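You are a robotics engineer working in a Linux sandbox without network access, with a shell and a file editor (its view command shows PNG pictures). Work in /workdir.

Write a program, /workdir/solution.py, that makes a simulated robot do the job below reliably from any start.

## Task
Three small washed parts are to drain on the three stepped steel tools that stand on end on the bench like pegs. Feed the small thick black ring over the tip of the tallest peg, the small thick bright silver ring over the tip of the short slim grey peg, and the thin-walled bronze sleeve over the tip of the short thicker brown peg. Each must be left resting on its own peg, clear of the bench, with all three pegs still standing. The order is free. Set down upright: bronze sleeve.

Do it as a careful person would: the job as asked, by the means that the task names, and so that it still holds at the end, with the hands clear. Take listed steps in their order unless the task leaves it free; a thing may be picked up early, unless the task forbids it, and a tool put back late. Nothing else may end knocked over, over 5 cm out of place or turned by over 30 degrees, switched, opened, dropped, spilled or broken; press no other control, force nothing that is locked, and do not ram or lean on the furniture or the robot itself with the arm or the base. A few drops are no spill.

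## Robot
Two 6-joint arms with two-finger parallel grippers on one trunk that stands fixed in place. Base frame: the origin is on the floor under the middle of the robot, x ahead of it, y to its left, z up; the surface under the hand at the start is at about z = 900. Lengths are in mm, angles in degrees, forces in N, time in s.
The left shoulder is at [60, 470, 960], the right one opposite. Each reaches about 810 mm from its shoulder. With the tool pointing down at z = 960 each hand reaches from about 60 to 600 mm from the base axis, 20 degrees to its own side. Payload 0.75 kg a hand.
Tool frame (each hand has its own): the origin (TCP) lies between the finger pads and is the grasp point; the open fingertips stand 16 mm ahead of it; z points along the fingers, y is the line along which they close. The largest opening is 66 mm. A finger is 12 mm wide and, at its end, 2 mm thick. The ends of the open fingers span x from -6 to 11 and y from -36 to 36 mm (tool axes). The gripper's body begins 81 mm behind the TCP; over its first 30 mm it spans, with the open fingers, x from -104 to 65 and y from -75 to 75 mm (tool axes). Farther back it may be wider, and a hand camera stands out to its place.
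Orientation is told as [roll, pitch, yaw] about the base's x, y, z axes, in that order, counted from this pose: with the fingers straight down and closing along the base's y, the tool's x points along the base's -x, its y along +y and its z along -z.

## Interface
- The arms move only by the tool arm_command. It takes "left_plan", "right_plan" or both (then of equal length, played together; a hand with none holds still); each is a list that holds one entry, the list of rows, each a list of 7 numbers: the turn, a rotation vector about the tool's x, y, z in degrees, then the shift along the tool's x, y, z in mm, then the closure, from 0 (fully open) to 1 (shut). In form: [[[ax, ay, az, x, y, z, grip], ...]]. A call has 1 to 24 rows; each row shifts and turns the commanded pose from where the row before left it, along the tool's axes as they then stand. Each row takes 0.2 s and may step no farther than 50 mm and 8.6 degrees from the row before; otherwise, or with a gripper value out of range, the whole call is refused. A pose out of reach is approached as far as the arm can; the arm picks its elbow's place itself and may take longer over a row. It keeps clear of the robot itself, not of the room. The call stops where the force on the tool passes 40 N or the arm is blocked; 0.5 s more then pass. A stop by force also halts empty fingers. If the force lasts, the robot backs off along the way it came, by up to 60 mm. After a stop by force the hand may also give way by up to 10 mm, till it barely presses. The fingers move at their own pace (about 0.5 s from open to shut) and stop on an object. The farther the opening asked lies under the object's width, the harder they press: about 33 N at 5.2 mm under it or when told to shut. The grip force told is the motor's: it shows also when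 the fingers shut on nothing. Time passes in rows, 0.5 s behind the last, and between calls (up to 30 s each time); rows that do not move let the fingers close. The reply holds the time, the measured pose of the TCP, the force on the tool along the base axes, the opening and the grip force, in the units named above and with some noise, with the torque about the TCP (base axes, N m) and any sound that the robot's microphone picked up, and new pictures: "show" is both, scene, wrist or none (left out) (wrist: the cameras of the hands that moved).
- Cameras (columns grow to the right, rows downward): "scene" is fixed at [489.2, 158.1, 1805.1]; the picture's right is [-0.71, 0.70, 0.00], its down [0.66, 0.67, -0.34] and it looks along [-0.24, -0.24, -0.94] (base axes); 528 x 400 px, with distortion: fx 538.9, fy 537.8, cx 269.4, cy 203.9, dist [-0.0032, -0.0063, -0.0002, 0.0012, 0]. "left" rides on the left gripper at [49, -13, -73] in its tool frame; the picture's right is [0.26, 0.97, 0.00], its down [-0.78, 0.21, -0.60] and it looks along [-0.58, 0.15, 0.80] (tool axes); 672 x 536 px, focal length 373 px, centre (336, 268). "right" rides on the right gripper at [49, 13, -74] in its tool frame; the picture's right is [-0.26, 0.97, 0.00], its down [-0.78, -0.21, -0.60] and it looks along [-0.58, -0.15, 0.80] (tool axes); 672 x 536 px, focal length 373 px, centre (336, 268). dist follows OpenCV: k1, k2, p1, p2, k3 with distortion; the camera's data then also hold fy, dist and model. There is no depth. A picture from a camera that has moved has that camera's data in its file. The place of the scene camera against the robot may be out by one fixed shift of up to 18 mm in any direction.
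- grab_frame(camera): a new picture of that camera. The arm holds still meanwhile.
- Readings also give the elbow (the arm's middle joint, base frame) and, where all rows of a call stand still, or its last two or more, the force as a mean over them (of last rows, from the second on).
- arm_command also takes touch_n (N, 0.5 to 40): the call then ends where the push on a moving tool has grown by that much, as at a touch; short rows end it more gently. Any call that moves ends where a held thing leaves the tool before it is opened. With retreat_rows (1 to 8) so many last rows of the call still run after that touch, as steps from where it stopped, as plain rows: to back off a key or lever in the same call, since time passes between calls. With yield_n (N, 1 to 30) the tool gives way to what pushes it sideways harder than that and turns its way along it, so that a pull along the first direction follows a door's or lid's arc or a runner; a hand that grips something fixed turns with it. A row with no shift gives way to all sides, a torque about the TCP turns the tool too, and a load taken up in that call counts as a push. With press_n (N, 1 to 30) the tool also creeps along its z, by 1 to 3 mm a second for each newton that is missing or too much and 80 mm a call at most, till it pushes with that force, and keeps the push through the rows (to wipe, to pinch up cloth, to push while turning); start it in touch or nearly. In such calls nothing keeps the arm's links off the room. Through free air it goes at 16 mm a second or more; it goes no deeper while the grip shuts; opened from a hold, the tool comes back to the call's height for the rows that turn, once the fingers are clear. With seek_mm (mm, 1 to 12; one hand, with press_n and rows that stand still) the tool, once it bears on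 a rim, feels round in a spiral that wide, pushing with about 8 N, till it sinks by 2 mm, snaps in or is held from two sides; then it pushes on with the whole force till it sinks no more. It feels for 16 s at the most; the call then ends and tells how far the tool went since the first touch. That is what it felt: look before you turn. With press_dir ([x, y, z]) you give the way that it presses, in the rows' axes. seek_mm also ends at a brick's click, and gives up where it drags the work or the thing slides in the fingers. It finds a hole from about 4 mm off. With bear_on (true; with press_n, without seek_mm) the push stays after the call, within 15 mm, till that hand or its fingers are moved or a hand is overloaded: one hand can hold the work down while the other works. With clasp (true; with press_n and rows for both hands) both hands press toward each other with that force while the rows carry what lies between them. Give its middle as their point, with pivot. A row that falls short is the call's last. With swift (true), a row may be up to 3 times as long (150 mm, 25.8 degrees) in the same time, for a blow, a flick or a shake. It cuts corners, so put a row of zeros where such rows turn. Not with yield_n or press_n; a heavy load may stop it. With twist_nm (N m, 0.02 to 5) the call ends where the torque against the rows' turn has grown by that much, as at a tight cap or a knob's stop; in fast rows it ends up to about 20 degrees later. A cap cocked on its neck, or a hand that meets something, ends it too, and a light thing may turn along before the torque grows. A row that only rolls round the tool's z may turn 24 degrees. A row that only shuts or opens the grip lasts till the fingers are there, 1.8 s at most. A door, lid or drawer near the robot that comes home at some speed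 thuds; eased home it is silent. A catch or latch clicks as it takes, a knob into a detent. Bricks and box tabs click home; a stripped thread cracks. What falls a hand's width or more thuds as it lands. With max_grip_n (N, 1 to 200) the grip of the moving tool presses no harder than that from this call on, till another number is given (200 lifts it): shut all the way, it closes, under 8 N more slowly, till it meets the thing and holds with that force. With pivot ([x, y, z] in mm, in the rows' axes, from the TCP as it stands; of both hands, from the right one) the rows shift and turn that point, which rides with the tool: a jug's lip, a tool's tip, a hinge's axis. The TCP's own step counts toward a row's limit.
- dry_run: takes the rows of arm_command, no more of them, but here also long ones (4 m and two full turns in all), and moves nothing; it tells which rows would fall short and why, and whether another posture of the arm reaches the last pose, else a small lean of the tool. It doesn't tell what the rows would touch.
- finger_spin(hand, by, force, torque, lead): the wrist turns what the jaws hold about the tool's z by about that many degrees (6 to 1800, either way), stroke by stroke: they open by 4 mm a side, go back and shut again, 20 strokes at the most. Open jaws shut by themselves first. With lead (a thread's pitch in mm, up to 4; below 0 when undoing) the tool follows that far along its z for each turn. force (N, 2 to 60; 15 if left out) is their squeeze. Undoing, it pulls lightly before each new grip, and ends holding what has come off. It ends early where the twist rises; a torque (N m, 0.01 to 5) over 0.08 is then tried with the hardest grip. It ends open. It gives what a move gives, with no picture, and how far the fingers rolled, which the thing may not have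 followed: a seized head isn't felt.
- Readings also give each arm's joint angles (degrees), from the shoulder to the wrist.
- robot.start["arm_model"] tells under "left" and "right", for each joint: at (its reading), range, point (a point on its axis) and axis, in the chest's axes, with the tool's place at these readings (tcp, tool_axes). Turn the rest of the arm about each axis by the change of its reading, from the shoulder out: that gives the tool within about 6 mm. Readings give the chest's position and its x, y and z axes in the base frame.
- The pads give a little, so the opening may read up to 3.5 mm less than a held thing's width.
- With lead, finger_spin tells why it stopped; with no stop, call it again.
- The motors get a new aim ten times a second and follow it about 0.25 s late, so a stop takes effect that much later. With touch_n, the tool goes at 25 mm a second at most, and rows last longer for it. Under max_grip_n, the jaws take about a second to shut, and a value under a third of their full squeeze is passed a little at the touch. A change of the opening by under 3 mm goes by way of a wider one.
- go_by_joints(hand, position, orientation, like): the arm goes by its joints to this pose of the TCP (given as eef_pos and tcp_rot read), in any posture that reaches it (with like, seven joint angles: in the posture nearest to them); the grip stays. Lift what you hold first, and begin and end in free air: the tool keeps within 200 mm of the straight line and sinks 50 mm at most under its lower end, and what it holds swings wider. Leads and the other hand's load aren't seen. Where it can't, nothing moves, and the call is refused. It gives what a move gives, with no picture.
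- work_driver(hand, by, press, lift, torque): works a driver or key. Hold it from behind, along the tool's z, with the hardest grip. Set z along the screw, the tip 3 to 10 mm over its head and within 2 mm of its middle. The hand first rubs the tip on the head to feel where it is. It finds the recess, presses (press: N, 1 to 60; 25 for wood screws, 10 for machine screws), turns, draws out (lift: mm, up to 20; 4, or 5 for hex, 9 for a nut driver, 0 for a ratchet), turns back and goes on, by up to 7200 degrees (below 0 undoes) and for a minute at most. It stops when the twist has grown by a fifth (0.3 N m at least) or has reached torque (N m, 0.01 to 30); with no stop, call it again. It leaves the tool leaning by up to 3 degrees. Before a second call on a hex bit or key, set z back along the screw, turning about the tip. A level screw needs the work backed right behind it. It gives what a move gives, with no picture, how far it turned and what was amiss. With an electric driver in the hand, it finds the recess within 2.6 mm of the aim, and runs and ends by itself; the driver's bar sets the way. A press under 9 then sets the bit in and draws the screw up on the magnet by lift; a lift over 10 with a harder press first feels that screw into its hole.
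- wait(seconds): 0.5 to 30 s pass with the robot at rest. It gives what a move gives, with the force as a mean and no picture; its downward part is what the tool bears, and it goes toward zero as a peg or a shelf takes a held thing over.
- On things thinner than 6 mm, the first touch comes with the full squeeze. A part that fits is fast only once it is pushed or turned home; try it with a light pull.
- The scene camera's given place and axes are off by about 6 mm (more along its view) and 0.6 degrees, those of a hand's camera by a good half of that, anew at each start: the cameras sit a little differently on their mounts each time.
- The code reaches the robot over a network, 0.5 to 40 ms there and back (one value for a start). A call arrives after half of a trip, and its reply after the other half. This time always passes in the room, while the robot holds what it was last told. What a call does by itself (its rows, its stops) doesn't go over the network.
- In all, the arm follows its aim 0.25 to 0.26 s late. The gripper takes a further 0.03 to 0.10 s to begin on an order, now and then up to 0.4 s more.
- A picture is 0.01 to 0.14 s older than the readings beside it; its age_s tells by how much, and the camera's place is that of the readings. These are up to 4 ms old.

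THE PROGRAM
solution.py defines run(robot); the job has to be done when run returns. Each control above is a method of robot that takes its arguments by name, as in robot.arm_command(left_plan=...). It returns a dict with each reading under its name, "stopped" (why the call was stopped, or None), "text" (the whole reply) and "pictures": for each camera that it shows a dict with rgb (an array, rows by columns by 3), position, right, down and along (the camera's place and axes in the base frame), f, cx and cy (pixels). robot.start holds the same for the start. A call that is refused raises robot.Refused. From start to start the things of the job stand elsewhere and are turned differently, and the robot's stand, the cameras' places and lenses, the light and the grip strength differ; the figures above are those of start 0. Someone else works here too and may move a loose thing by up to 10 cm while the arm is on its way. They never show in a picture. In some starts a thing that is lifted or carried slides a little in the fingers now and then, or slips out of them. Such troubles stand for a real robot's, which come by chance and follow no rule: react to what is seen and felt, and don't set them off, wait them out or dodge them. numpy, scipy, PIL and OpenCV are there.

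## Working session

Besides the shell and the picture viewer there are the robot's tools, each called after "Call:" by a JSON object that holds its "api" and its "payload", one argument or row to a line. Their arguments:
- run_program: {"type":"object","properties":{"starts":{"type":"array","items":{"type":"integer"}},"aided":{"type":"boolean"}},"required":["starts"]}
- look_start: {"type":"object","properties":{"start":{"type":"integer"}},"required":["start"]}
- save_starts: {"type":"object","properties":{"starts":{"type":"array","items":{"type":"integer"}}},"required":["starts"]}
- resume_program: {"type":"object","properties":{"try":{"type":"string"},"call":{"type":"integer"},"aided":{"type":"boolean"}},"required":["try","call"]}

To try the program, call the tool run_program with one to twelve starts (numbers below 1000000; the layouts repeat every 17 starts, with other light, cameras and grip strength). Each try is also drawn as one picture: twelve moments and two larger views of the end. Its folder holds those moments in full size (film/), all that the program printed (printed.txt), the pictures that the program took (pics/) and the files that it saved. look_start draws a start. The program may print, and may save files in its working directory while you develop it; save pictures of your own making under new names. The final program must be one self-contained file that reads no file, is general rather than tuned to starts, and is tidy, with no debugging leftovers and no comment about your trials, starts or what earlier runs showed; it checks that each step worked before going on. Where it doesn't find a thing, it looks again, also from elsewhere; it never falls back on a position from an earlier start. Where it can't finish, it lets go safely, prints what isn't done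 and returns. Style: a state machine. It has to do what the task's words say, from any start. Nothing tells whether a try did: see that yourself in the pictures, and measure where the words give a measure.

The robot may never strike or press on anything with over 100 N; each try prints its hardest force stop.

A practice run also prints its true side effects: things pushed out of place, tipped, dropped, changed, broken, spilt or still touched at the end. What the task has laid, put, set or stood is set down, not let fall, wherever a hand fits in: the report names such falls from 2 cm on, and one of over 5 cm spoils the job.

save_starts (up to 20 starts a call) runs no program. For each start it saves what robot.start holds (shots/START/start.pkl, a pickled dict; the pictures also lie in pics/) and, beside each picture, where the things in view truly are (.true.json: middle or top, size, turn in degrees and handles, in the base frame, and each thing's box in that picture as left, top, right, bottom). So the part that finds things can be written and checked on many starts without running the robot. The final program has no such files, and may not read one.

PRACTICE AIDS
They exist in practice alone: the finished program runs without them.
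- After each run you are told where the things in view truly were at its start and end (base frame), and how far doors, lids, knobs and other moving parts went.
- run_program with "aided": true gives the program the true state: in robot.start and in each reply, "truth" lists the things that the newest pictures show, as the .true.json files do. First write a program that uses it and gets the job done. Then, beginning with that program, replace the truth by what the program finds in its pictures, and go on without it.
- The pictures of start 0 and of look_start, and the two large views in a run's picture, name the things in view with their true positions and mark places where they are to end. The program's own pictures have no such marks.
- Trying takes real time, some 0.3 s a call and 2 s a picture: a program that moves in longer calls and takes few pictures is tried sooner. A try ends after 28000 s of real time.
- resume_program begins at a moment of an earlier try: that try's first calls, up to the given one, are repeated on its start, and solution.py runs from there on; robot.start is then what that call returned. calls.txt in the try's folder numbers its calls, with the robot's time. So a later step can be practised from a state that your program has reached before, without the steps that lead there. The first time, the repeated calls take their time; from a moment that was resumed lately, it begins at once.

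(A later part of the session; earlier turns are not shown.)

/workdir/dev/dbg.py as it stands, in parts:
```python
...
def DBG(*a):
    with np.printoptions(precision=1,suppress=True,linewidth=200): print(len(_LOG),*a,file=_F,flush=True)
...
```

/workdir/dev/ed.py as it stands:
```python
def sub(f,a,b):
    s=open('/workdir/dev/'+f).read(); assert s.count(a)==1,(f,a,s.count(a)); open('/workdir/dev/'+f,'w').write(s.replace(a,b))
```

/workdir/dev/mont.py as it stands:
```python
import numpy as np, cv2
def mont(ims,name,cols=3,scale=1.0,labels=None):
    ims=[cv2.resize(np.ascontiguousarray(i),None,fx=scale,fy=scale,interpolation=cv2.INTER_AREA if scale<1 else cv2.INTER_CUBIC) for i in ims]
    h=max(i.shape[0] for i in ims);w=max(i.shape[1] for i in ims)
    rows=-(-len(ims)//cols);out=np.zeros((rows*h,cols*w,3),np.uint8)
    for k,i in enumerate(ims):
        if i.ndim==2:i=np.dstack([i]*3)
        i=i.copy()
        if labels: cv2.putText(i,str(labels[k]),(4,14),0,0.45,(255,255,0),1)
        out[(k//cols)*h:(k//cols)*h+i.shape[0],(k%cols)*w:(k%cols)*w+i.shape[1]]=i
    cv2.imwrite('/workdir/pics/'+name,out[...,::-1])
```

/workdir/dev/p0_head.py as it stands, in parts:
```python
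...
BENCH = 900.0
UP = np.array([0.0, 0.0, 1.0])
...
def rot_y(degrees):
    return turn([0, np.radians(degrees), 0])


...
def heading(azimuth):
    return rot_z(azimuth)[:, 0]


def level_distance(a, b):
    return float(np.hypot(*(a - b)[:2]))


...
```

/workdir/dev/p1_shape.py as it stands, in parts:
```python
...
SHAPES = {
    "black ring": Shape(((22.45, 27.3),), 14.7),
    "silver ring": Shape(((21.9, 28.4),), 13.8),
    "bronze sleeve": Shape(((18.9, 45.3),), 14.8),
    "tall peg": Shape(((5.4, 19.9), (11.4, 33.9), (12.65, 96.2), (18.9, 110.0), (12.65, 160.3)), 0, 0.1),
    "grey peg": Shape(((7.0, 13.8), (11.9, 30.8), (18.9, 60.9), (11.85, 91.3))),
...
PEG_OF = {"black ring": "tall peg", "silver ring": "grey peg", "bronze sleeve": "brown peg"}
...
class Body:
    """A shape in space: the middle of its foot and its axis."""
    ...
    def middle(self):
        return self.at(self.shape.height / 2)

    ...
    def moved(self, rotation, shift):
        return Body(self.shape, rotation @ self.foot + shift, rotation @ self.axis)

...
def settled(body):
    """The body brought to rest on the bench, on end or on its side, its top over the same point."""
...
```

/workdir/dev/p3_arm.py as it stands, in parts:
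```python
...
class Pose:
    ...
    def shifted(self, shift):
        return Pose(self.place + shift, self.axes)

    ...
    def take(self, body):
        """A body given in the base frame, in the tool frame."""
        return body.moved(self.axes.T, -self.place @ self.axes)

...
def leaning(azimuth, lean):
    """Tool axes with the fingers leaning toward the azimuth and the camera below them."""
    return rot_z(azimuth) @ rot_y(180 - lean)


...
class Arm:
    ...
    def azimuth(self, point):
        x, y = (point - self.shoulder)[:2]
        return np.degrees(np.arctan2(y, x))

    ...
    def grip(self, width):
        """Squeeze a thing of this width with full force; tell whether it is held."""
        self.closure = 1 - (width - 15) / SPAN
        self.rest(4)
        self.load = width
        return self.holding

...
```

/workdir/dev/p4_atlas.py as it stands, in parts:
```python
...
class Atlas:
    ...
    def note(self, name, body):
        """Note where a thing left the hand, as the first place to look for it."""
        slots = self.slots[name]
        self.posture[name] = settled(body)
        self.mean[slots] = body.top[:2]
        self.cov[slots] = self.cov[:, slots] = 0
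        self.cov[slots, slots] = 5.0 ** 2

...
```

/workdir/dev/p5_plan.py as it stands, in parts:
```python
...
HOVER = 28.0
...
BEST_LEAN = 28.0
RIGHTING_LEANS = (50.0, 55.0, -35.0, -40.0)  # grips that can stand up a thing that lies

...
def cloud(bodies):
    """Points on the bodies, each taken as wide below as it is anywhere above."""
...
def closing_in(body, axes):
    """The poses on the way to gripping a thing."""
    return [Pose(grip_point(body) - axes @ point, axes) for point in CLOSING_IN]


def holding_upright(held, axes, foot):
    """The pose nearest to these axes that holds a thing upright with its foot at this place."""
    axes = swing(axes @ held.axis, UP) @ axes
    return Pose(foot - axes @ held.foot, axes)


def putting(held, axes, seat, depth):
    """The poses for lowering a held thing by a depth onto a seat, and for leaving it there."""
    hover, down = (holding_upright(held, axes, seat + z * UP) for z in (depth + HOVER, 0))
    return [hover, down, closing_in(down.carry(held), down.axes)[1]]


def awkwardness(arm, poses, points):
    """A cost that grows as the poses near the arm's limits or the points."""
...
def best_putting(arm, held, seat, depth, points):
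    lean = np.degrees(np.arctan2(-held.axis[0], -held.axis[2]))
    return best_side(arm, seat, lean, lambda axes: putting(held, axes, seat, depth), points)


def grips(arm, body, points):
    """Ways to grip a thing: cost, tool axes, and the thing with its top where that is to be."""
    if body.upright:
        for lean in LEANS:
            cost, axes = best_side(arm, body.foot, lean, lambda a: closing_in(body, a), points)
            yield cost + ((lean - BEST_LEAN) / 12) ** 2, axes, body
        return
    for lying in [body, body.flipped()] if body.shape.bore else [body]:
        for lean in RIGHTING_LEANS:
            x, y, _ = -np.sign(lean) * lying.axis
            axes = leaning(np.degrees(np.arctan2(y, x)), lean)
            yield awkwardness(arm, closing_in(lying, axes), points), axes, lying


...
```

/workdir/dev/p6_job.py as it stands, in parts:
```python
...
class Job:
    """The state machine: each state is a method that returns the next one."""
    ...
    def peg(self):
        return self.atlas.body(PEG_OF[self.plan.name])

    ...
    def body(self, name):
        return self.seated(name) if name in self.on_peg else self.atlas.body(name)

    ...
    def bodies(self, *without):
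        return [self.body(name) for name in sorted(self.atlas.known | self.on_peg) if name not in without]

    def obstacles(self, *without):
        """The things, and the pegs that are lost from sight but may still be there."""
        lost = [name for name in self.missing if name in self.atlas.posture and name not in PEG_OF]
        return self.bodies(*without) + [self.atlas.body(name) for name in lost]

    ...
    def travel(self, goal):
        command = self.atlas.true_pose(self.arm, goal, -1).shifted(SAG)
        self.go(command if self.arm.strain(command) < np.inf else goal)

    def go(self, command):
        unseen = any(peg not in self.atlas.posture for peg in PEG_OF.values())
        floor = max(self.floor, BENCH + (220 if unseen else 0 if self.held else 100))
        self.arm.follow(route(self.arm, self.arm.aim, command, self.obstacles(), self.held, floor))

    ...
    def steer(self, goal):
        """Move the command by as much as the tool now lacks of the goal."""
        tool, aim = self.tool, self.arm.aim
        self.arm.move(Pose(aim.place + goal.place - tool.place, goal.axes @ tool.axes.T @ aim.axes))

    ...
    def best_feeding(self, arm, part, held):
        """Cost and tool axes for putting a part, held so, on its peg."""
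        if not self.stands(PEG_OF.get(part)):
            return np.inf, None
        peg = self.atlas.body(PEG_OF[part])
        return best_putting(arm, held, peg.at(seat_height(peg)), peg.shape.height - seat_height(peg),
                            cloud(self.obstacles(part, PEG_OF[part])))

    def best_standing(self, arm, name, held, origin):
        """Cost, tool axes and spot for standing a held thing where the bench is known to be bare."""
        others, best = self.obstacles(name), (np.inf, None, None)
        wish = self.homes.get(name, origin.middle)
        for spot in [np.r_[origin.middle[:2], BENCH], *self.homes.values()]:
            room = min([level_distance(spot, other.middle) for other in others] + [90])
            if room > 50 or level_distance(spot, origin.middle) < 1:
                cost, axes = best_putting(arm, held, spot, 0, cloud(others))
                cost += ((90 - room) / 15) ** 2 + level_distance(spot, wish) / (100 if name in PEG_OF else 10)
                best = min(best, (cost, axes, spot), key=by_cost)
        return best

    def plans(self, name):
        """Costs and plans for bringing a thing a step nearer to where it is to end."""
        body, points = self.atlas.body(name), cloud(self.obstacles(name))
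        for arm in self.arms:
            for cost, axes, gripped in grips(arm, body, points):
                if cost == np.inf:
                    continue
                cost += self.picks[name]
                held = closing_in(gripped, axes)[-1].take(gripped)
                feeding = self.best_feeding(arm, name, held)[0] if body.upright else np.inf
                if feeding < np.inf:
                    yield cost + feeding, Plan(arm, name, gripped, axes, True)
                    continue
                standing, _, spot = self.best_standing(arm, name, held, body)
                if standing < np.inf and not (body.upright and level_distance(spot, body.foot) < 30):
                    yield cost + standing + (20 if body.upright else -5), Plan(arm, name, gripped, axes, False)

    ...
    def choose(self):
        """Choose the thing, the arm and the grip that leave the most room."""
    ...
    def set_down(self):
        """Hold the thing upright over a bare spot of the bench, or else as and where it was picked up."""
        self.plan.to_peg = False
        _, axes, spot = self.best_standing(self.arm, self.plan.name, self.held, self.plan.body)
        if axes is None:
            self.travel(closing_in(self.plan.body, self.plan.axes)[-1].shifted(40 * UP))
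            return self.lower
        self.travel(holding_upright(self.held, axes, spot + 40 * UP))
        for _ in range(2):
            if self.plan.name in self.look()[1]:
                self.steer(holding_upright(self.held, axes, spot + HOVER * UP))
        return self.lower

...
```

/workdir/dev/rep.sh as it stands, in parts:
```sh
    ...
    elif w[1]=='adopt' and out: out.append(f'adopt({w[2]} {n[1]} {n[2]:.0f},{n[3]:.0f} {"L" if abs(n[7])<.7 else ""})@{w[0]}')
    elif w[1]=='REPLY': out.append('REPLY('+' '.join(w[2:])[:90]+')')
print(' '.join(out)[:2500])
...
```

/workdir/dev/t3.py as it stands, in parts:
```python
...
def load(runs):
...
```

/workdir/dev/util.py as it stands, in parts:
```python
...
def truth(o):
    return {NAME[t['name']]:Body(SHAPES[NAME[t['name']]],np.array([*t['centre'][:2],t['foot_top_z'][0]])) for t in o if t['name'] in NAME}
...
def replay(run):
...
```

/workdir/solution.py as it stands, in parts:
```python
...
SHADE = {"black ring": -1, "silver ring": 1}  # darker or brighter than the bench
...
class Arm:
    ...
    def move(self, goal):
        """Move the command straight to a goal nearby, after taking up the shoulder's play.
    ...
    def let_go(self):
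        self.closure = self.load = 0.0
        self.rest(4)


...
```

View /workdir/runs/010_start6/film.png

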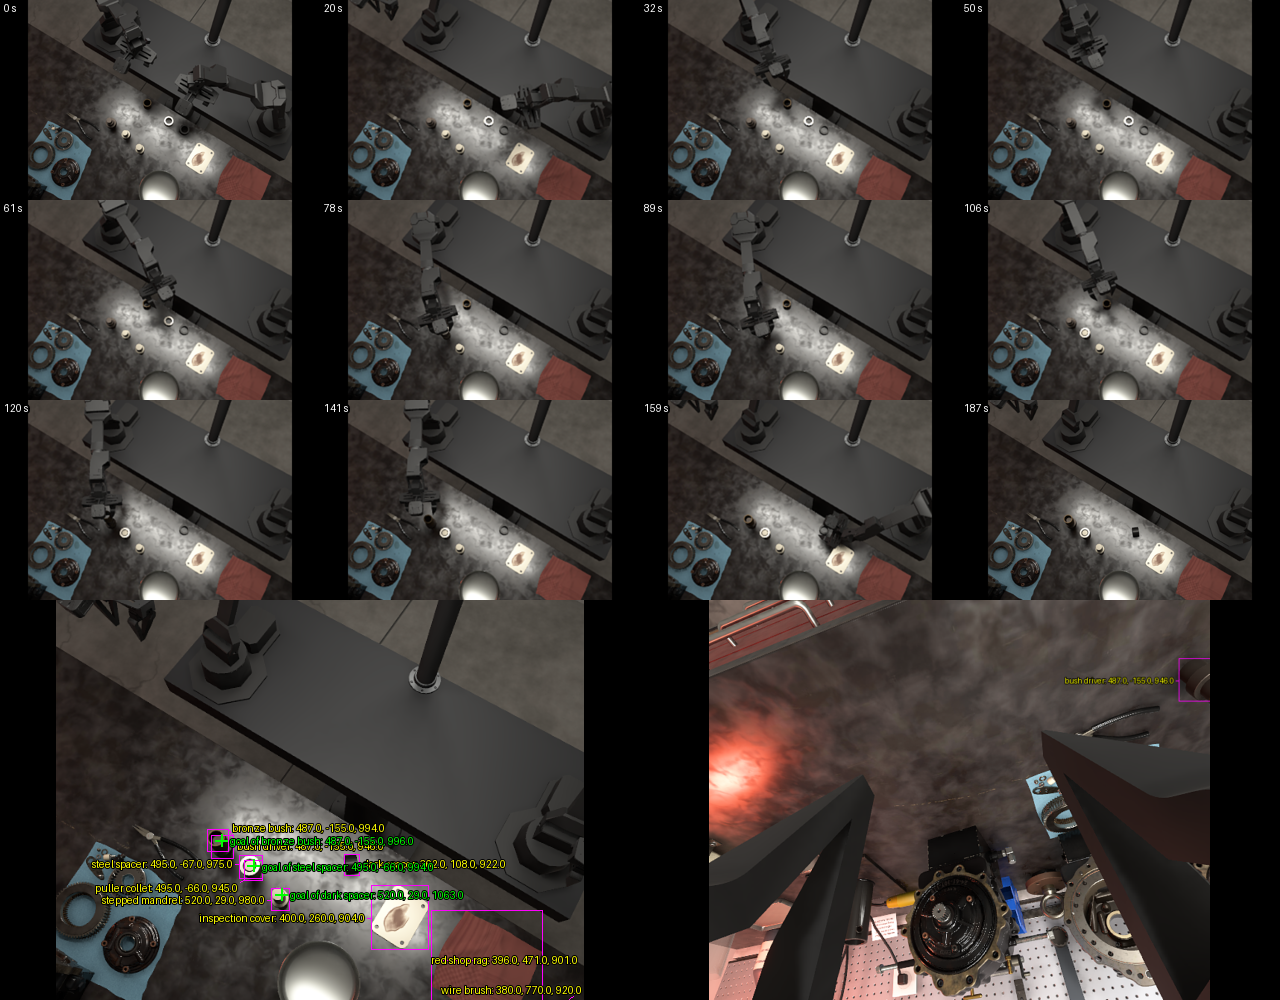

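```bash
cd /workdir/dev && nproc && python3 - <<'E'
import pickle,numpy as np
st=pickle.load(open('../shots/0/start.pkl','rb'))
print(st['arm_model']['left']['range'],st['arm_model']['left']['point'])
E
cat > t14.py <<'E'
from util import *
import types,multiprocessing as mp
def one(s):
    st=pickle.load(open(f'../shots/{s}/start.pkl','rb'));rng=np.random.default_rng(s);res=[]
    T=truth(json.load(open(f'../shots/{s}/pics/000_scene.true.json'))['things'])
    for part in PEG_OF:
      for k in range(int(sys.argv[1])):
        J=Job(types.SimpleNamespace(start=st));J.use=lambda a:None;J.surveyed=True
        for n,b in T.items():J.atlas.note(n,b);J.atlas.known.add(n);J.homes[n]=b.foot
        for o in PEG_OF:
            if o!=part and rng.random()<.5: J.atlas.known.discard(o);J.on_peg.add(o)
        while True:
            u=rng.random()*.7;p=T[part].foot*(1-u)+u*T[PEG_OF[part]].foot+rng.normal(0,35,3)
            if all(level_distance(p,b.middle)>55 for b in J.bodies(part)): break
        b=settled(Body(SHAPES[part],p,heading(rng.random()*360) if sys.argv[2]=='L' else UP));b=b.shifted((p-b.middle)*[1,1,0])
        J.atlas.note(part,b);story=[];t=time.time()
        while J.choose()==J.approach:
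            pl=J.plan;story.append((pl.name[:3],pl.arm.name[0],pl.to_peg))
            if pl.to_peg: J.atlas.known.discard(pl.name);J.on_peg.add(pl.name)
            else:
                held=closing_in(pl.body,pl.axes)[-1].take(pl.body)
                J.atlas.note(pl.name,Body(SHAPES[pl.name],J.best_standing(pl.arm,pl.name,held,pl.body)[2]))
        ok=len(J.on_peg)==3
        a=min(J.arms,key=lambda a:level_distance(a.shoulder,p))
        res.append((ok,s,part,p[:2].round(),round(level_distance(a.shoulder,p)),round((np.degrees(np.arctan2(b.axis[1],b.axis[0]))-a.azimuth(p)+90)%180-90),round(min(level_distance(p,T[q].foot) for q in PEG_OF.values())),len(story),round(time.time()-t,1)))
    return res
R=sum(mp.Pool().map(one,range(17)),[])
print(sum(r[0] for r in R),len(R),max(r[-1] for r in R))
for r in sorted([r for r in R if not r[0]],key=lambda r:r[4])[:int(sys.argv[3])]: print(r[1:])
E
time OMP_NUM_THREADS=1 python3 t14.py 4 L 0;  OMP_NUM_THREADS=1 python3 t14.py 4 U 20
```

```text
2
[[-175.0, 175.0], [-104.0, 70.0], [0.0, 0.0], [2.0, 178.0], [-175.0, 175.0], [-105.0, 126.0], [-175.0, 175.0]] [[60.0, 470.0, -48.0], [60.0, 470.0, 0.0], [60.0, 470.0, 0.0], [132.4, 346.4, 270.2], [220.1, 196.8, 369.9], [263.9, 122.0, 419.7], [263.2, 123.1, 314.9]]
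148 204 6.2
202 204 5.3
(10, 'silver ring', array([ 374., -141.]), 455, -46, 56, 1, 1.9)
(14, 'black ring', array([353.,  57.]), 506, 55, 55, 2, 3.7)
real	3m39.799s
user	6m29.969s
sys	0m0.151s
```

```bash
cd /workdir/dev && cat > e1.py <<'E'
from ed import sub
sub('p5_plan.py','''RIGHTING_LEANS = (50.0, 55.0, -35.0, -40.0)  # grips that can stand up a thing that lies''',
'''RIGHTING_LEANS = (55, 48, 40, 32, 24, -10, -20, -28, -35, -40)  # grips that can stand up what lies''')
sub('p5_plan.py','''def putting(held''','''def tipped(held, degrees):
    """The held thing as if it were turned in the fingers, its top toward the wrist."""
    rotation = rot_y(degrees * np.sign(held.axis[0]))
    return held.moved(rotation, held.middle - rotation @ held.middle)


def safe_tilts(shape):
    """Tilts from which a thing that touches the bench settles on its foot when it is let go."""
    return np.arange(0, np.degrees(np.arctan2(2 * shape.steps[0][0], shape.height)) / 2, 9.5)


def putting(held''')
sub('p6_job.py','''        """Cost, tool axes and spot for standing a held thing where the bench is known to be bare."""
        others, best = self.obstacles(name), (np.inf, None, None)
        wish = self.homes.get(name, origin.middle)
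        for spot in [np.r_[origin.middle[:2], BENCH], *self.homes.values()]:
            room = min([level_distance(spot, other.middle) for other in others] + [90])
            if room > 50 or level_distance(spot, origin.middle) < 1:
                cost, axes = best_putting(arm, held, spot, 0, cloud(others))
                cost += ((90 - room) / 15) ** 2 + level_distance(spot, wish) / (100 if name in PEG_OF else 10)
                best = min(best, (cost, axes, spot), key=by_cost)
        return best
''','''        """Cost, tool axes, spot and tilt for standing a held thing where the bench is bare."""
        others, best = self.obstacles(name), (np.inf, None, None, None)
        points, home = cloud(others), self.homes.get(name, origin.middle)
        spots = [np.r_[origin.middle[:2], BENCH], *self.homes.values()]
        for tilt, spot in itertools.product(safe_tilts(held.shape), spots):
            room = min([level_distance(spot, other.middle) for other in others] + [90])
            cost = (tilt / 5 + ((90 - room) / 15) ** 2
                    + level_distance(spot, home) / (100 if name in PEG_OF else 10))
            if cost < best[0] and (room > 50 or spot is spots[0]):
                awkward, axes = best_putting(arm, tipped(held, tilt), spot, 0, points)
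                best = min(best, (cost + awkward, axes, spot, tilt), key=by_cost)
        return best
''')
sub('p6_job.py','standing, _, spot = self','standing, _, spot, _ = self')
sub('p6_job.py','''        _, axes, spot = self.best''','''        _, axes, spot, tilt = self.best''')
sub('p6_job.py','''holding_upright(self.held, axes, spot + 40 * UP)''','''holding_upright(tipped(self.held, tilt), axes, spot + 45 * UP)''')
sub('p6_job.py','''holding_upright(self.held, axes, spot + HOVER * UP)''','''holding_upright(tipped(self.held, tilt), axes, spot + HOVER * UP)''')
E
python3 e1.py; python3 - <<'E'
from util import *
for lean in (60,-60):
    h=Pose(np.zeros(3),leaning(0,lean)).take(Body(SHAPES['black ring'],np.zeros(3)))
    t=tipped(h,20);print(np.degrees(np.arctan2(-t.axis[0],-t.axis[2])))
for n,s in SHAPES.items(): print(n,safe_tilts(s))
E
time OMP_NUM_THREADS=1 python3 t14.py 4 L 30
```

```text
40.000000000000014
-39.99999999999997
black ring [ 0.   9.5 19.  28.5]
silver ring [ 0.   9.5 19.  28.5]
bronze sleeve [ 0.   9.5 19. ]
tall peg [0.]
grey peg [0.]
brown peg [0.  9.5]
177 204 7.5
(5, 'silver ring', array([ 248., -270.]), 274, 8, 56, 0, 0.0)
(5, 'bronze sleeve', array([ 363., -367.]), 320, -85, 64, 2, 1.3)
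(4, 'bronze sleeve', array([ 383., -318.]), 357, -89, 61, 2, 1.4)
(7, 'bronze sleeve', array([ 346., -249.]), 361, 17, 63, 1, 0.6)
(3, 'bronze sleeve', array([ 374., -280.]), 367, 68, 58, 2, 1.6)
(7, 'black ring', array([341., 176.]), 406, -56, 84, 2, 1.6)
(14, 'black ring', array([233.,  64.]), 441, -19, 72, 1, 1.0)
(10, 'silver ring', array([ 382., -135.]), 465, -69, 67, 2, 1.9)
(14, 'black ring', array([360., 114.]), 466, 25, 67, 1, 0.4)
(1, 'bronze sleeve', array([ 374., -112.]), 476, 63, 56, 1, 0.6)
(12, 'silver ring', array([ 400., -132.]), 479, -15, 75, 2, 0.9)
(2, 'black ring', array([351., -81.]), 486, 8, 70, 0, 0.0)
(6, 'bronze sleeve', array([ 419., -137.]), 490, 29, 70, 2, 1.7)
(11, 'black ring', array([453., 174.]), 492, 30, 78, 1, 0.3)
(8, 'black ring', array([393.,  85.]), 509, 27, 95, 1, 0.4)
(3, 'black ring', array([325.,  30.]), 514, 20, 74, 0, 0.0)
(3, 'silver ring', array([ 464., -143.]), 520, -75, 82, 1, 0.3)
(4, 'black ring', array([385.,  57.]), 525, -48, 68, 2, 1.1)
(0, 'silver ring', array([334., -18.]), 528, 62, 88, 1, 0.4)
(0, 'silver ring', array([415., -68.]), 536, -63, 58, 1, 0.4)
(10, 'black ring', array([372.,   8.]), 558, -36, 58, 1, 0.5)
(7, 'silver ring', array([416.,  38.]), 560, 29, 60, 0, 0.0)
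(7, 'silver ring', array([479.,  95.]), 562, 1, 72, 2, 1.2)
(6, 'silver ring', array([419., -22.]), 574, 35, 88, 1, 0.6)
(3, 'silver ring', array([485., -75.]), 580, -50, 57, 1, 0.4)
(5, 'black ring', array([451., -30.]), 588, 86, 57, 1, 0.4)
(13, 'silver ring', array([470., -15.]), 613, 10, 60, 1, 0.5)
real	3m55.175s
user	7m9.322s
sys	0m0.128s
```

```bash
cd /workdir/dev && cat > e1.py <<'E'
from ed import sub
sub('p5_plan.py','''RIGHTING_LEANS = (55, 48, 40, 32, 24, -10, -20, -28, -35, -40)  # grips that can stand up what lies''',
'''LYING_LEANS = (55, 48, 40, 32, 24, 12, 0, -10, -20, -28, -35, -40)  # for gripping what has fallen over''')
sub('p5_plan.py','''        for lean in RIGHTING_LEANS:
            x, y, _ = -np.sign(lean) * lying.axis
''','''        for lean in LYING_LEANS:
            x, y, _ = lying.axis if lean < 0 else -lying.axis
''')
sub('p5_plan.py','''    """Tilts from which a thing that touches the bench settles on its foot when it is let go."""
    return np.arange(0, np.degrees(np.arctan2(2 * shape.steps[0][0], shape.height)) / 2, 9.5)
''','''    """Tilts from which a thing that touches the bench settles on its foot when it is let go."""
    return list(np.arange(0, np.degrees(np.arctan2(2 * shape.steps[0][0], shape.height)) / 2, 9.5))
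''')
sub('p6_job.py','''        """Cost, tool axes, spot and tilt for standing a held thing where the bench is bare."""
''','''        """Cost, tool axes, spot and tilt for standing a held thing where the bench is bare.

        What lay on its side may, at worst, be laid down again where it is easier to grip.
        """
''')
sub('p6_job.py','''        for tilt, spot in itertools.product(safe_tilts(held.shape), spots):
''','''        tilts = safe_tilts(held.shape) + ([] if origin.upright else [90])
        for tilt, spot in itertools.product(tilts, spots):
''')
E
python3 e1.py; time OMP_NUM_THREADS=1 python3 t14.py 4 L 30
```

```text
179 204 7.2
(5, 'silver ring', array([ 248., -270.]), 274, 8, 56, 0, 0.0)
(5, 'bronze sleeve', array([ 363., -367.]), 320, -85, 64, 2, 1.2)
(4, 'bronze sleeve', array([ 383., -318.]), 357, -89, 61, 2, 1.3)
(7, 'bronze sleeve', array([ 346., -249.]), 361, 17, 63, 1, 0.6)
(3, 'bronze sleeve', array([ 374., -280.]), 367, 68, 58, 2, 1.5)
(7, 'black ring', array([341., 176.]), 406, -56, 84, 2, 1.6)
(14, 'black ring', array([233.,  64.]), 441, -19, 72, 1, 0.9)
(10, 'silver ring', array([ 382., -135.]), 465, -69, 67, 2, 1.8)
(14, 'black ring', array([360., 114.]), 466, 25, 67, 1, 0.4)
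(1, 'bronze sleeve', array([ 374., -112.]), 476, 63, 56, 1, 0.6)
(12, 'silver ring', array([ 400., -132.]), 479, -15, 75, 2, 0.7)
(2, 'black ring', array([351., -81.]), 486, 8, 70, 0, 0.0)
(6, 'bronze sleeve', array([ 419., -137.]), 490, 29, 70, 2, 1.7)
(11, 'black ring', array([453., 174.]), 492, 30, 78, 1, 0.3)
(3, 'black ring', array([325.,  30.]), 514, 20, 74, 0, 0.0)
(4, 'black ring', array([385.,  57.]), 525, -48, 68, 2, 1.1)
(0, 'silver ring', array([334., -18.]), 528, 62, 88, 1, 0.4)
(0, 'silver ring', array([415., -68.]), 536, -63, 58, 1, 0.4)
(10, 'black ring', array([372.,   8.]), 558, -36, 58, 1, 0.5)
(7, 'silver ring', array([416.,  38.]), 560, 29, 60, 0, 0.0)
(7, 'silver ring', array([479.,  95.]), 562, 1, 72, 2, 1.1)
(6, 'silver ring', array([419., -22.]), 574, 35, 88, 1, 0.5)
(3, 'silver ring', array([485., -75.]), 580, -50, 57, 1, 0.3)
(5, 'black ring', array([451., -30.]), 588, 86, 57, 1, 0.4)
(13, 'silver ring', array([470., -15.]), 613, 10, 60, 1, 0.4)
real	3m39.782s
user	6m50.699s
sys	0m0.144s
```

```bash
cd /workdir/dev && cat > e1.py <<'E'
from ed import sub
sub('p5_plan.py','''LYING_LEANS = (55, 48, 40, 32, 24, 12, 0, -10, -20, -28, -35, -40)  # for gripping what has fallen over''','''RIGHTING_LEANS = (55, 48, 40, 32, 24, -10, -20, -28, -35, -40)  # grips that can stand up what lies''')
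sub('p5_plan.py','LYING_LEANS','RIGHTING_LEANS')
sub('p5_plan.py','''list(np.arange(0, np.degrees(np.arctan2(2 * shape.steps[0][0], shape.height)) / 2, 9.5))''','''np.arange(0, np.degrees(np.arctan2(2 * shape.steps[0][0], shape.height)) / 2, 9.5)''')
sub('p6_job.py','''        """Cost, tool axes, spot and tilt for standing a held thing where the bench is bare.

        What lay on its side may, at worst, be laid down again where it is easier to grip.
        """
''','''        """Cost, tool axes, spot and tilt for standing a held thing where the bench is bare."""
''')
sub('p6_job.py','''        tilts = safe_tilts(held.shape) + ([] if origin.upright else [90])
        for tilt, spot in itertools.product(tilts, spots):
''','''        for tilt, spot in itertools.product(safe_tilts(held.shape), spots):
''')
E
python3 e1.py
cat > scen_lay.py <<'E'

_laid=set();_carry=Job.carry
def carry(s):
    if s.plan.name in _laid: return _carry(s)
    _laid.add(s.plan.name)
    rng=np.random.default_rng(int(abs(s.plan.body.foot[1])));pts=cloud(s.obstacles())
    h=tipped(s.held,68 if s.plan.name in SHADE else 55);lean=np.degrees(np.arctan2(-h.axis[0],-h.axis[2]))
    for _ in range(300):
        spot=np.r_[s.plan.body.foot[:2]+rng.uniform([0,-30],[40,30]),BENCH+14]
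        p=holding_upright(h,leaning(rng.uniform(0,360),lean),spot)
        if awkwardness(s.arm,[p,p.shifted(40*UP)],pts)<3:
            DBG('LAY',s.plan.name,spot,lean)
            s.travel(p.shifted(35*UP));s.steer(p.shifted(4*UP));s.arm.let_go();s.arm.move(s.arm.aim.shifted(50*UP))
            return s.recover
    return _carry(s)
Job.carry=carry;_CAP=1500
E
cat > scen_moved.py <<'E'

_done=set();_carry=Job.carry
def carry(s):
    if s.plan.name not in _done:
        _done.add(s.plan.name);rng=np.random.default_rng(int(abs(s.plan.body.foot[1])));peg=PEG_OF[s.plan.name]
        for _ in range(50):
            d=heading(rng.uniform(0,360))*rng.uniform(25,100)
            s.atlas.mean[s.atlas.slots[peg]]+=d[:2]
            if s.best_feeding(s.arm,s.plan.name,s.held)[0]<5 and all(level_distance(s.peg.foot,b.foot)>60 for b in s.bodies(peg)): DBG('SHIFT',peg,d);break
            s.atlas.mean[s.atlas.slots[peg]]-=d[:2]
    return _carry(s)
Job.carry=carry;_CAP=1500
E
cat > build.sh <<'E'
#!/bin/bash
# build.sh dev [scenario] | final
cd /workdir/dev
if [ "$1" = final ]; then cat p[0-9]_*.py | grep -v '^ *DBG(' > ../solution.py; else cat p[0-9]_*.py dbg.py ${2:+scen_$2.py} > ../solution.py; fi
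python3 -m py_compile ../solution.py && wc -l ../solution.py
E
sed -i "s/    elif w\[1\]=='REPLY'/    elif w[1] in('LAY','SHIFT'): out.append(' '.join(w[1:]))\n    elif w[1]=='REPLY'/; s/\[:90\]/[:60]/" rep.sh
./build.sh dev lay; awk '$1>=125 && $1<=140' ../runs/010_start15/dbg.txt | grep -v -e absorb -e held| cut -c1-150
```

```text
1416 ../solution.py
125 STATE carry
126 STATE align
127    TRUE steel spacer gap -1.0 [-3.  1.] tilt 3 0
127 offset -1.4 [-2.7  0.3] [ 1.5 -2.6]
129    TRUE steel spacer gap 24.0 [0. 1.] tilt 1 0
129 offset 23.6 [-0.1  1.2] [ 0.6 -0.7]
129 STATE feed
129 offset 23.6 [-0.1  1.2] [ 0.6 -0.7]
130 offset 24.5 [-0.7  1.1] [ 0.3 -0.3]
131 offset 19.9 [0.4 0.2] [ 0.4 -0.4]
132 offset 17.0 [0.2 0.5] [ 0.3 -0.3]
133    TRUE steel spacer gap 17.0 [ 0. -1.] tilt 1 0
133 offset 16.9 [-0.1 -0.9] [ 0.3 -0.7]
134 offset 12.5 [0.  0.2] [ 0.3 -0.5]
135 offset 9.2 [0.2 0.2] [ 0.3 -0.3]
136 offset 6.1 [0.4 0.2] [ 0.3 -0.3]
137 offset 4.2 [0.1 0.4] [ 0.3 -0.3]
138    TRUE steel spacer gap 5.0 [0. 0.] tilt 0 0
138 offset 3.9 [0.  0.1] [ 0.2 -0.2]
139 offset -0.3 [0. 0.] [ 0.2 -0.2]
140 offset -4.0 [ 0.2 -0.4] [ 0.3 -0.2]
```

Call:
{"api": "run_program", "payload": {
  "starts": [6,12,15,16],
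  "aided": true
}}

```text
start 6: the program ran to its end; ended at 482 s after 328 calls; force stops 0; side effects: bush tipped; picture: runs/011_start6/film.png
truly, at the start (base frame, mm): dark spacer middle [329.0, 136.0, 913.0], turned -28.0 degrees; stepped mandrel middle [520.0, 29.0, 980.0], turned -173.0 degrees; steel spacer middle [334.0, 55.0, 914.0], turned 27.0 degrees; puller collet middle [495.0, -66.0, 945.0], turned 75.0 degrees; bronze bush middle [319.0, -72.0, 922.0], turned -168.0 degrees; bush driver middle [487.0, -155.0, 946.0], turned 80.0 degrees; inspection cover middle [400.0, 260.0, 904.0], turned -90.0 degrees; pliers handle middle [541.0, -263.0, 906.0], turned to -0.0 degrees (shut 0.0, open 14.0); soak pan middle [615.0, 185.0, 925.0], turned -90.0 degrees; circlip pliers middle [571.0, -281.0, 905.0], turned -90.0 degrees
truly, at the end (base frame, mm): dark spacer middle [520.0, 30.0, 1023.0], turned 19.0 degrees; stepped mandrel middle [520.0, 29.0, 980.0], turned -173.0 degrees; steel spacer middle [495.0, -66.0, 975.0], turned -3.0 degrees; puller collet middle [495.0, -66.0, 945.0], turned 75.0 degrees; bronze bush middle [487.0, -155.0, 994.0], turned -114.0 degrees; bush driver middle [487.0, -155.0, 946.0], turned 80.0 degrees; red shop rag middle [396.0, 471.0, 901.0], its own corners [[297.0, 560.0, 901.0], [307.0, 378.0, 901.0], [492.0, 390.0, 902.0], [480.0, 572.0, 901.0]], 92% lying open; wire brush middle [380.0, 770.0, 920.0], turned -90.0 degrees; inspection cover middle [400.0, 260.0, 904.0], turned -90.0 degrees
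truly, parts that move: pliers handle turns from 0 (shut) to 14 (open) degrees: -0 at the start, -0 to -0 on the way, -0 at the end; gauge needle turns from 0 (shut) to 270 (open) degrees: -0 at the start, -0 to -0 on the way, -0 at the end; gauge lifter slides from 0 (shut) to 20 (open) mm: -0 at the start, -0 to -0 on the way, -0 at the end; oil seal slides from 0 (shut) to 8 (open) mm: 0 at the start, 0 to 0 on the way, 0 at the end; hosed input shaft turns from 0 (shut) to 360 (open) degrees: -0 at the start, -0 to -0 on the way, -0 at the end
Interrupted in 'carry': stopped in row 11 (right hand): the held thing left the tool; the commanded pose is now the measured one
Interrupted in 'lift': the fingers have lost their load
Interrupted in 'carry': stopped in row 14 (left hand): the held thing left the tool; the commanded pose is now the measured one
real 638 cpu 50

start 12: the program ran to its end; ended at 771 s after 425 calls; force stops 0; side effects: none; picture: runs/011_start12/film.png
truly, at the start (base frame, mm): dark spacer middle [373.0, 158.0, 913.0], turned 5.0 degrees; stepped mandrel middle [345.0, -81.0, 980.0], turned -44.0 degrees; steel spacer middle [295.0, -178.0, 914.0], turned 14.0 degrees; puller collet middle [497.0, -163.0, 945.0], turned 23.0 degrees; bronze bush middle [314.0, -273.0, 922.0], turned -83.0 degrees; bush driver middle [449.0, -298.0, 946.0], turned 25.0 degrees; red shop rag middle [396.0, 471.0, 901.0], its own corners [[297.0, 560.0, 901.0], [307.0, 378.0, 901.0], [492.0, 390.0, 902.0], [480.0, 572.0, 901.0]], 92% lying open; pliers handle middle [541.0, -263.0, 906.0], turned to -0.0 degrees (shut 0.0, open 14.0); inspection cover middle [400.0, 260.0, 904.0], turned -90.0 degrees; oil seal middle [580.0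, 480.0, 926.0], slid to 0.0 (shut 0.0, open 8.0); wire brush middle [380.0, 770.0, 920.0], turned -90.0 degrees; circlip pliers middle [571.0, -281.0, 905.0], turned -90.0 degrees; gauge needle middle [652.0, 367.0, 1063.0], turned to -0.0 degrees (shut 0.0, open 270.0); seal carrier middle [580.0, 480.0, 912.0], turned -90.0 degrees; neutral switch middle [639.0, -347.0, 910.0], turned -135.0 degrees; gauge lifter middle [680.0, 341.0, 1011.0], slid to -0.0 (shut 0.0, open 20.0)
truly, at the end (base frame, mm): dark spacer middle [345.0, -81.0, 1023.0], turned 4.0 degrees; stepped mandrel middle [345.0, -81.0, 980.0], turned -44.0 degrees; steel spacer middle [497.0, -164.0, 975.0], turned -82.0 degrees; puller collet middle [497.0, -163.0, 945.0], turned 23.0 degrees; bronze bush middle [449.0, -298.0, 994.0], turned -41.0 degrees; bush driver middle [449.0, -298.0, 946.0], turned 25.0 degrees; red shop rag middle [396.0, 471.0, 901.0], its own corners [[297.0, 560.0, 901.0], [307.0, 378.0, 901.0], [492.0, 390.0, 902.0], [480.0, 572.0, 901.0]], 92% lying open; inspection cover middle [400.0, 260.0, 904.0], turned -90.0 degrees
truly, parts that move: pliers handle turns from 0 (shut) to 14 (open) degrees: -0 at the start, -0 to -0 on the way, -0 at the end; oil seal slides from 0 (shut) to 8 (open) mm: 0 at the start, 0 to 0 on the way, 0 at the end; gauge needle turns from 0 (shut) to 270 (open) degrees: -0 at the start, -0 to -0 on the way, -0 at the end; gauge lifter slides from 0 (shut) to 20 (open) mm: -0 at the start, -0 to -0 on the way, -0 at the end; press ram slides from 0 (shut) to 85 (open) mm: 0 at the start, 0 to 0 on the way, 0 at the end; spanners drawer slides from 0 (shut) to 400 (open) mm: 0 at the start, 0 to 0 on the way, 0 at the end; bolted input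 shaft turns from 0 (shut) to 360 (open) degrees: 0 at the start, 0 to 0 on the way, 0 at the end; hosed input shaft turns from 0 (shut) to 360 (open) degrees: -0 at the start, -0 to -0 on the way, -0 at the end
real 997 cpu 127

start 15: the program ran to its end; ended at 614 s after 382 calls; force stops 1, the hardest at 40 N; side effects: none; picture: runs/011_start15/film.png
truly, at the start (base frame, mm): dark spacer middle [407.0, 154.0, 913.0], turned 172.0 degrees; stepped mandrel middle [341.0, 66.0, 980.0], turned 8.0 degrees; steel spacer middle [329.0, -129.0, 914.0], turned -71.0 degrees; puller collet middle [503.0, 14.0, 945.0], turned 157.0 degrees; bronze bush middle [357.0, -259.0, 922.0], turned 148.0 degrees; bush driver middle [484.0, -196.0, 946.0], turned -10.0 degrees; red shop rag middle [396.0, 521.0, 901.0], its own corners [[297.0, 610.0, 901.0], [307.0, 428.0, 901.0], [492.0, 440.0, 902.0], [480.0, 622.0, 901.0]], 92% lying open; inspection cover middle [400.0, 310.0, 904.0], turned -90.0 degrees; gauge needle middle [652.0, 417.0, 1063.0], turned to -0.0 degrees (shut 0.0, open 270.0); oil seal middle [580.0, 530.0, 926.0], slid to 0.0 (shut 0.0, open 8.0); seal carrier middle [580.0, 530.0, 912.0], turned -90.0 degrees; pliers handle middle [541.0, -212.0, 906.0], turned to -0.0 degrees (shut 0.0, open 14.0); wire brush middle [380.0, 820.0, 920.0], turned -90.0 degrees; gauge lifter middle [680.0, 391.0, 1011.0], slid to -0.0 (shut 0.0, open 20.0); circlip pliers middle [571.0, -231.0, 905.0], turned -90.0 degrees
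truly, at the end (base frame, mm): dark spacer middle [342.0, 66.0, 1023.0], turned 129.0 degrees; stepped mandrel middle [341.0, 66.0, 980.0], turned 8.0 degrees; steel spacer middle [503.0, 15.0, 975.0], turned -49.0 degrees; puller collet middle [503.0, 14.0, 945.0], turned 157.0 degrees; bronze bush middle [484.0, -195.0, 994.0], turned 102.0 degrees; bush driver middle [484.0, -196.0, 946.0], turned -10.0 degrees; red shop rag middle [396.0, 521.0, 901.0], its own corners [[297.0, 610.0, 901.0], [307.0, 428.0, 901.0], [492.0, 440.0, 902.0], [480.0, 622.0, 901.0]], 92% lying open; inspection cover middle [400.0, 310.0, 904.0], turned -90.0 degrees; oil seal middle [580.0, 530.0, 926.0], slid to 0.0 (shut 0.0, open 8.0); bolted input shaft middle [685.0, -584.0, 1112.0], turned to 0.0 degrees (shut 0.0, open 360.0)
truly, parts that move: gauge needle turns from 0 (shut) to 270 (open) degrees: -0 at the start, -0 to -0 on the way, -0 at the end; oil seal slides from 0 (shut) to 8 (open) mm: 0 at the start, 0 to 0 on the way, 0 at the end; pliers handle turns from 0 (shut) to 14 (open) degrees: -0 at the start, -0 to -0 on the way, -0 at the end; gauge lifter slides from 0 (shut) to 20 (open) mm: -0 at the start, -0 to -0 on the way, -0 at the end; bolted input shaft turns from 0 (shut) to 360 (open) degrees: 0 at the start, 0 to 0 on the way, 0 at the end; press ram slides from 0 (shut) to 85 (open) mm: 0 at the start, 0 to 0 on the way, 0 at the end; hosed input shaft turns from 0 (shut) to 360 (open) degrees: -0 at the start, -0 to -0 on the way, -0 at the end
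Interrupted in 'carry': stopped in row 8 (left hand): the force on the tool passed its limit at 40 N (the readings are from after the stop); the commanded pose is now the measured one
real 802 cpu 76

start 16: the program ran to its end; ended at 676 s after 414 calls; force stops 0; side effects: bush tipped; picture: runs/011_start16/film.png
truly, at the start (base frame, mm): dark spacer middle [331.0, 179.0, 913.0], turned 113.0 degrees; stepped mandrel middle [365.0, 35.0, 980.0], turned -151.0 degrees; steel spacer middle [270.0, 17.0, 914.0], turned 56.0 degrees; puller collet middle [440.0, 2.0, 945.0], turned 56.0 degrees; bronze bush middle [353.0, -147.0, 922.0], turned 93.0 degrees; bush driver middle [411.0, -279.0, 946.0], turned 86.0 degrees; pliers handle middle [491.0, -212.0, 906.0], turned to -0.0 degrees (shut 0.0, open 14.0); circlip pliers middle [521.0, -231.0, 905.0], turned -90.0 degrees; inspection cover middle [350.0, 310.0, 904.0], turned -90.0 degrees; neutral switch middle [589.0, -296.0, 910.0], turned -135.0 degrees; pump drive gear middle [611.0, -246.0, 907.0], turned -96.0 degrees; soak pan middle [565.0, 235.0, 925.0], turned -90.0 degrees; pump ring gear middle [616.0, -246.0, 907.0], turned -95.0 degrees; breather middle [592.0, -317.0, 907.0], turned 37.0 degrees; washer middle [590.0, -338.0, 901.0], turned -90.0 degrees; cap nut middle [593.0, -352.0, 904.0], turned -90.0 degrees
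truly, at the end (base frame, mm): dark spacer middle [364.0, 35.0, 1023.0], turned 144.0 degrees; stepped mandrel middle [365.0, 35.0, 980.0], turned -151.0 degrees; steel spacer middle [440.0, 1.0, 975.0], turned 32.0 degrees; puller collet middle [440.0, 2.0, 945.0], turned 56.0 degrees; bronze bush middle [411.0, -278.0, 994.0], turned -120.0 degrees; bush driver middle [411.0, -279.0, 946.0], turned 86.0 degrees; red shop rag middle [346.0, 521.0, 901.0], its own corners [[247.0, 610.0, 901.0], [257.0, 428.0, 901.0], [442.0, 440.0, 902.0], [430.0, 622.0, 901.0]], 92% lying open; inspection cover middle [350.0, 310.0, 904.0], turned -90.0 degrees; bolted input shaft middle [635.0, -584.0, 1112.0], turned to 0.0 degrees (shut 0.0, open 360.0); oil seal middle [530.0, 530.0, 926.0], slid to 0.0 (shut 0.0, open 8.0); seal carrier middle [530.0, 530.0, 912.0], turned -90.0 degrees
truly, parts that move: pliers handle turns from 0 (shut) to 14 (open) degrees: -0 at the start, -0 to -0 on the way, -0 at the end; bolted input shaft turns from 0 (shut) to 360 (open) degrees: 0 at the start, 0 to 0 on the way, 0 at the end; oil seal slides from 0 (shut) to 8 (open) mm: 0 at the start, 0 to 0 on the way, 0 at the end; gauge lifter slides from 0 (shut) to 20 (open) mm: -0 at the start, -0 to -0 on the way, -0 at the end; press ram slides from 0 (shut) to 85 (open) mm: 0 at the start, 0 to 0 on the way, 0 at the end; gauge needle turns from 0 (shut) to 270 (open) degrees: -0 at the start, -0 to -0 on the way, -0 at the end; inner mounting bolt turns from 0 (shut) to 14283 (open) degrees: 0 at the start, 0 to 0 on the way, 0 at the end; bolt shank slides from 0 (shut) to 63 (open) mm: 0 at the start, 0 to 0 on the way, 0 at the end
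Interrupted in 'lift': the fingers have lost their load
real 898 cpu 97
```

```bash
cd /workdir/dev && ./rep.sh 011 | cut -c1-520; cat > t15.py <<'E'
from util import *
for run in sys.argv[1:]:
    last={};out={}
    for i,a,k,o in replay(run):
        for t in o.get('truth') or []:
            if t['name'] in ('bronze bush','dark spacer','steel spacer') and abs(t['tilt']-last.get(t['name'],0))>25:
                last[t['name']]=t['tilt'];out.setdefault(t['name'],[]).append((i,t['tilt']))
    print(run,out)
E
python3 t15.py 011_start6 011_start12 011_start15 011_start16
```

```text
== 011_start12

  15 bronze sleeve right 0.2 24 True LAY bronze sleeve [ 312.5 -265.7 914. ] -31.422723326976264 recover@31 survey@32 adopt(bronze 0.66 285,-284 L)@49 
  49 bronze sleeve right -3.1 10 False 
  52 bronze sleeve right -2.1 10 False set_down@65 lower@71 
  81 silver ring right 0.4 24 True LAY silver ring [ 328.4 -154.4 914. ] -43.789609831190944 recover@99 survey@100 adopt(silver 0.58 256,-751 L)@137 
  137 silver ring right -3.5 35 False MISS(silver 1.0 218 0.35)@141 survey@141 adopt(silver 0.62 334,-170 L)@194 
  194 black ring left 1.5 40 True LAY black ring [390.1 174.5 914. ] -24.199963976137276 recover@213 survey@214 adopt(black 0.67 387,191 L)@216 
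  221 black ring left -3.8 40 False set_down@233 lower@239 
  254 silver ring right 1.4 10 False set_down@268 lower@273 
  286 bronze sleeve right 3.2 24 True [entry 0.3 on 0.8 end -20.8 pegtilt 0 held 0.66] 
  324 silver ring right 3.0 28 True [entry 0.5 on 1.2 end -29.5 pegtilt 0 held 0.76] 
  363 black ring left 3.6 40 True back_off@389 [entry 0.3 on 1.1 end -49.9 pegtilt 0 held 0.7] survey@419
== 011_start15

  11 bronze sleeve right 0.0 28 True LAY bronze sleeve [ 373. -235.7 914. ] -27.245722371732917 recover@28 survey@29 adopt(bronze 0.7 379,-255 L)@31 
  35 bronze sleeve right -3.6 40 False set_down@49 lower@54 
  69 black ring left 0.0 28 True lower@83 
  96 silver ring left 0.6 36 True LAY silver ring [ 359.3 -129.6 914. ] -32.02130212723559 recover@114 survey@115 adopt(silver 0.68 343,-124 L)@160 
  160 silver ring left -3.9 35 False set_down@174 lower@180 
  189 black ring left 1.0 28 True LAY black ring [447. 145.3 914. ] -40.62650042445312 recover@206 survey@207 adopt(black 0.77 435,159 L)@210 
  215 black ring left -2.9 35 False set_down@230 lower@235 
  247 bronze sleeve right 2.0 28 True [entry 0.7 on 0.9 end -20.1 pegtilt 0 held 0.73] 
  285 silver ring left 2.6 36 True REPLY(stopped in row 8 (left hand): the force on the tool passed i) recover@301 [entry -1.0 on 1.2 end -29.7 pegtilt 0 held 0.79] 
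  324 black ring left 3.0 28 True [entry 0.7 on 1.3 end -49.9 pegtilt 0 held 0.75] survey@374
== 011_start16

  13 black ring left 0.0 28 True LAY black ring [348.7 190.8 914. ] -40.30528672741831 recover@31 survey@32 adopt(black 0.75 337,181 L)@36 
  39 black ring left -3.7 40 False set_down@54 lower@60 
  79 bronze sleeve right 0.0 28 True LAY bronze sleeve [ 390. -126.7 914. ] -27.126822173997972 recover@97 survey@98 adopt(bronze 0.67 412,-129 L)@100 
  102 bronze sleeve right -3.7 28 False set_down@115 lower@121 
  137 black ring left 2.0 28 True [entry 0.3 on 0.6 end -50.1 pegtilt 0 held 0.69] 
  185 bronze sleeve right 2.0 28 True recover@198 survey@199 adopt(bronze 0.9 341,-138 )@201 
  203 silver ring right 2.7 40 True LAY silver ring [306.2 11.5 914. ] -27.789125468462487 recover@222 survey@223 adopt(silver 0.84 184,60 L)@270 
  270 silver ring left -3.9 28 False MISS(silver 1.0 223 0.43)@272 survey@272 adopt(silver 0.68 296,34 L)@289 
  289 silver ring left -2.9 28 False set_down@303 lower@309 
  325 bronze sleeve right 3.0 28 True [entry 0.4 on 1.1 end -21.2 pegtilt 0 held 0.75] 
  365 silver ring right 5.8 40 True [entry 5.8 on 5.8 end -30.9 pegtilt 0 held 0.85] survey@407
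== 011_start6

  8 bronze sleeve right 0.0 28 True LAY bronze sleeve [354.3 -47.5 914. ] -26.848442548271578 REPLY(stopped in row 11 (right hand): the held thing left the tool) recover@23 survey@24 adopt(bronze 0.81 352,-58 L)@26 
  28 bronze sleeve right -3.9 35 False set_down@43 lower@49 
  65 silver ring right 0.1 28 True recover@78 survey@79 adopt(silver 0.84 336,47 )@81 
  86 silver ring right 1.1 28 True LAY silver ring [344. 62.2 914. ] -39.54180818591474 recover@105 survey@106 adopt(silver 0.72 352,58 L)@109 
  113 silver ring right -2.6 28 False recover@128 survey@129 adopt(silver 0.74 352,58 L)@132 
  136 silver ring right -1.6 28 False set_down@149 lower@154 
  170 bronze sleeve right 2.0 28 True [entry 1.4 on 1.4 end -20.7 pegtilt 0 held 0.64] 
  209 black ring left 2.6 44 True LAY black ring [333.7 150.4 914. ] -23.302284942949385 REPLY(stopped in row 14 (left hand): the held thing left the tool;) recover@225 survey@226 adopt(black 0.75 338,142 )@228 
  231 black ring left 3.6 44 True [entry 0.6 on 1.6 end -48.5 pegtilt 0 held 0.71] 
  279 silver ring right 7.6 24 True [entry 0.6 on 1.1 end -30.2 pegtilt 0 held 0.78] survey@325
011_start6 {'bronze bush': [(23, 90), (44, 179)]}
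011_start12 {'bronze bush': [(28, 54), (30, 90), (67, 1)], 'steel spacer': [(95, 67), (269, 1)], 'dark spacer': [(209, 65), (234, 3)]}
011_start15 {'bronze bush': [(25, 55), (27, 90), (50, 4)], 'steel spacer': [(110, 69), (175, 16)], 'dark spacer': [(202, 66), (232, 3)]}
011_start16 {'dark spacer': [(28, 65), (55, 6)], 'bronze bush': [(94, 54), (96, 90), (116, 179)], 'steel spacer': [(218, 69), (304, 22)]}
```

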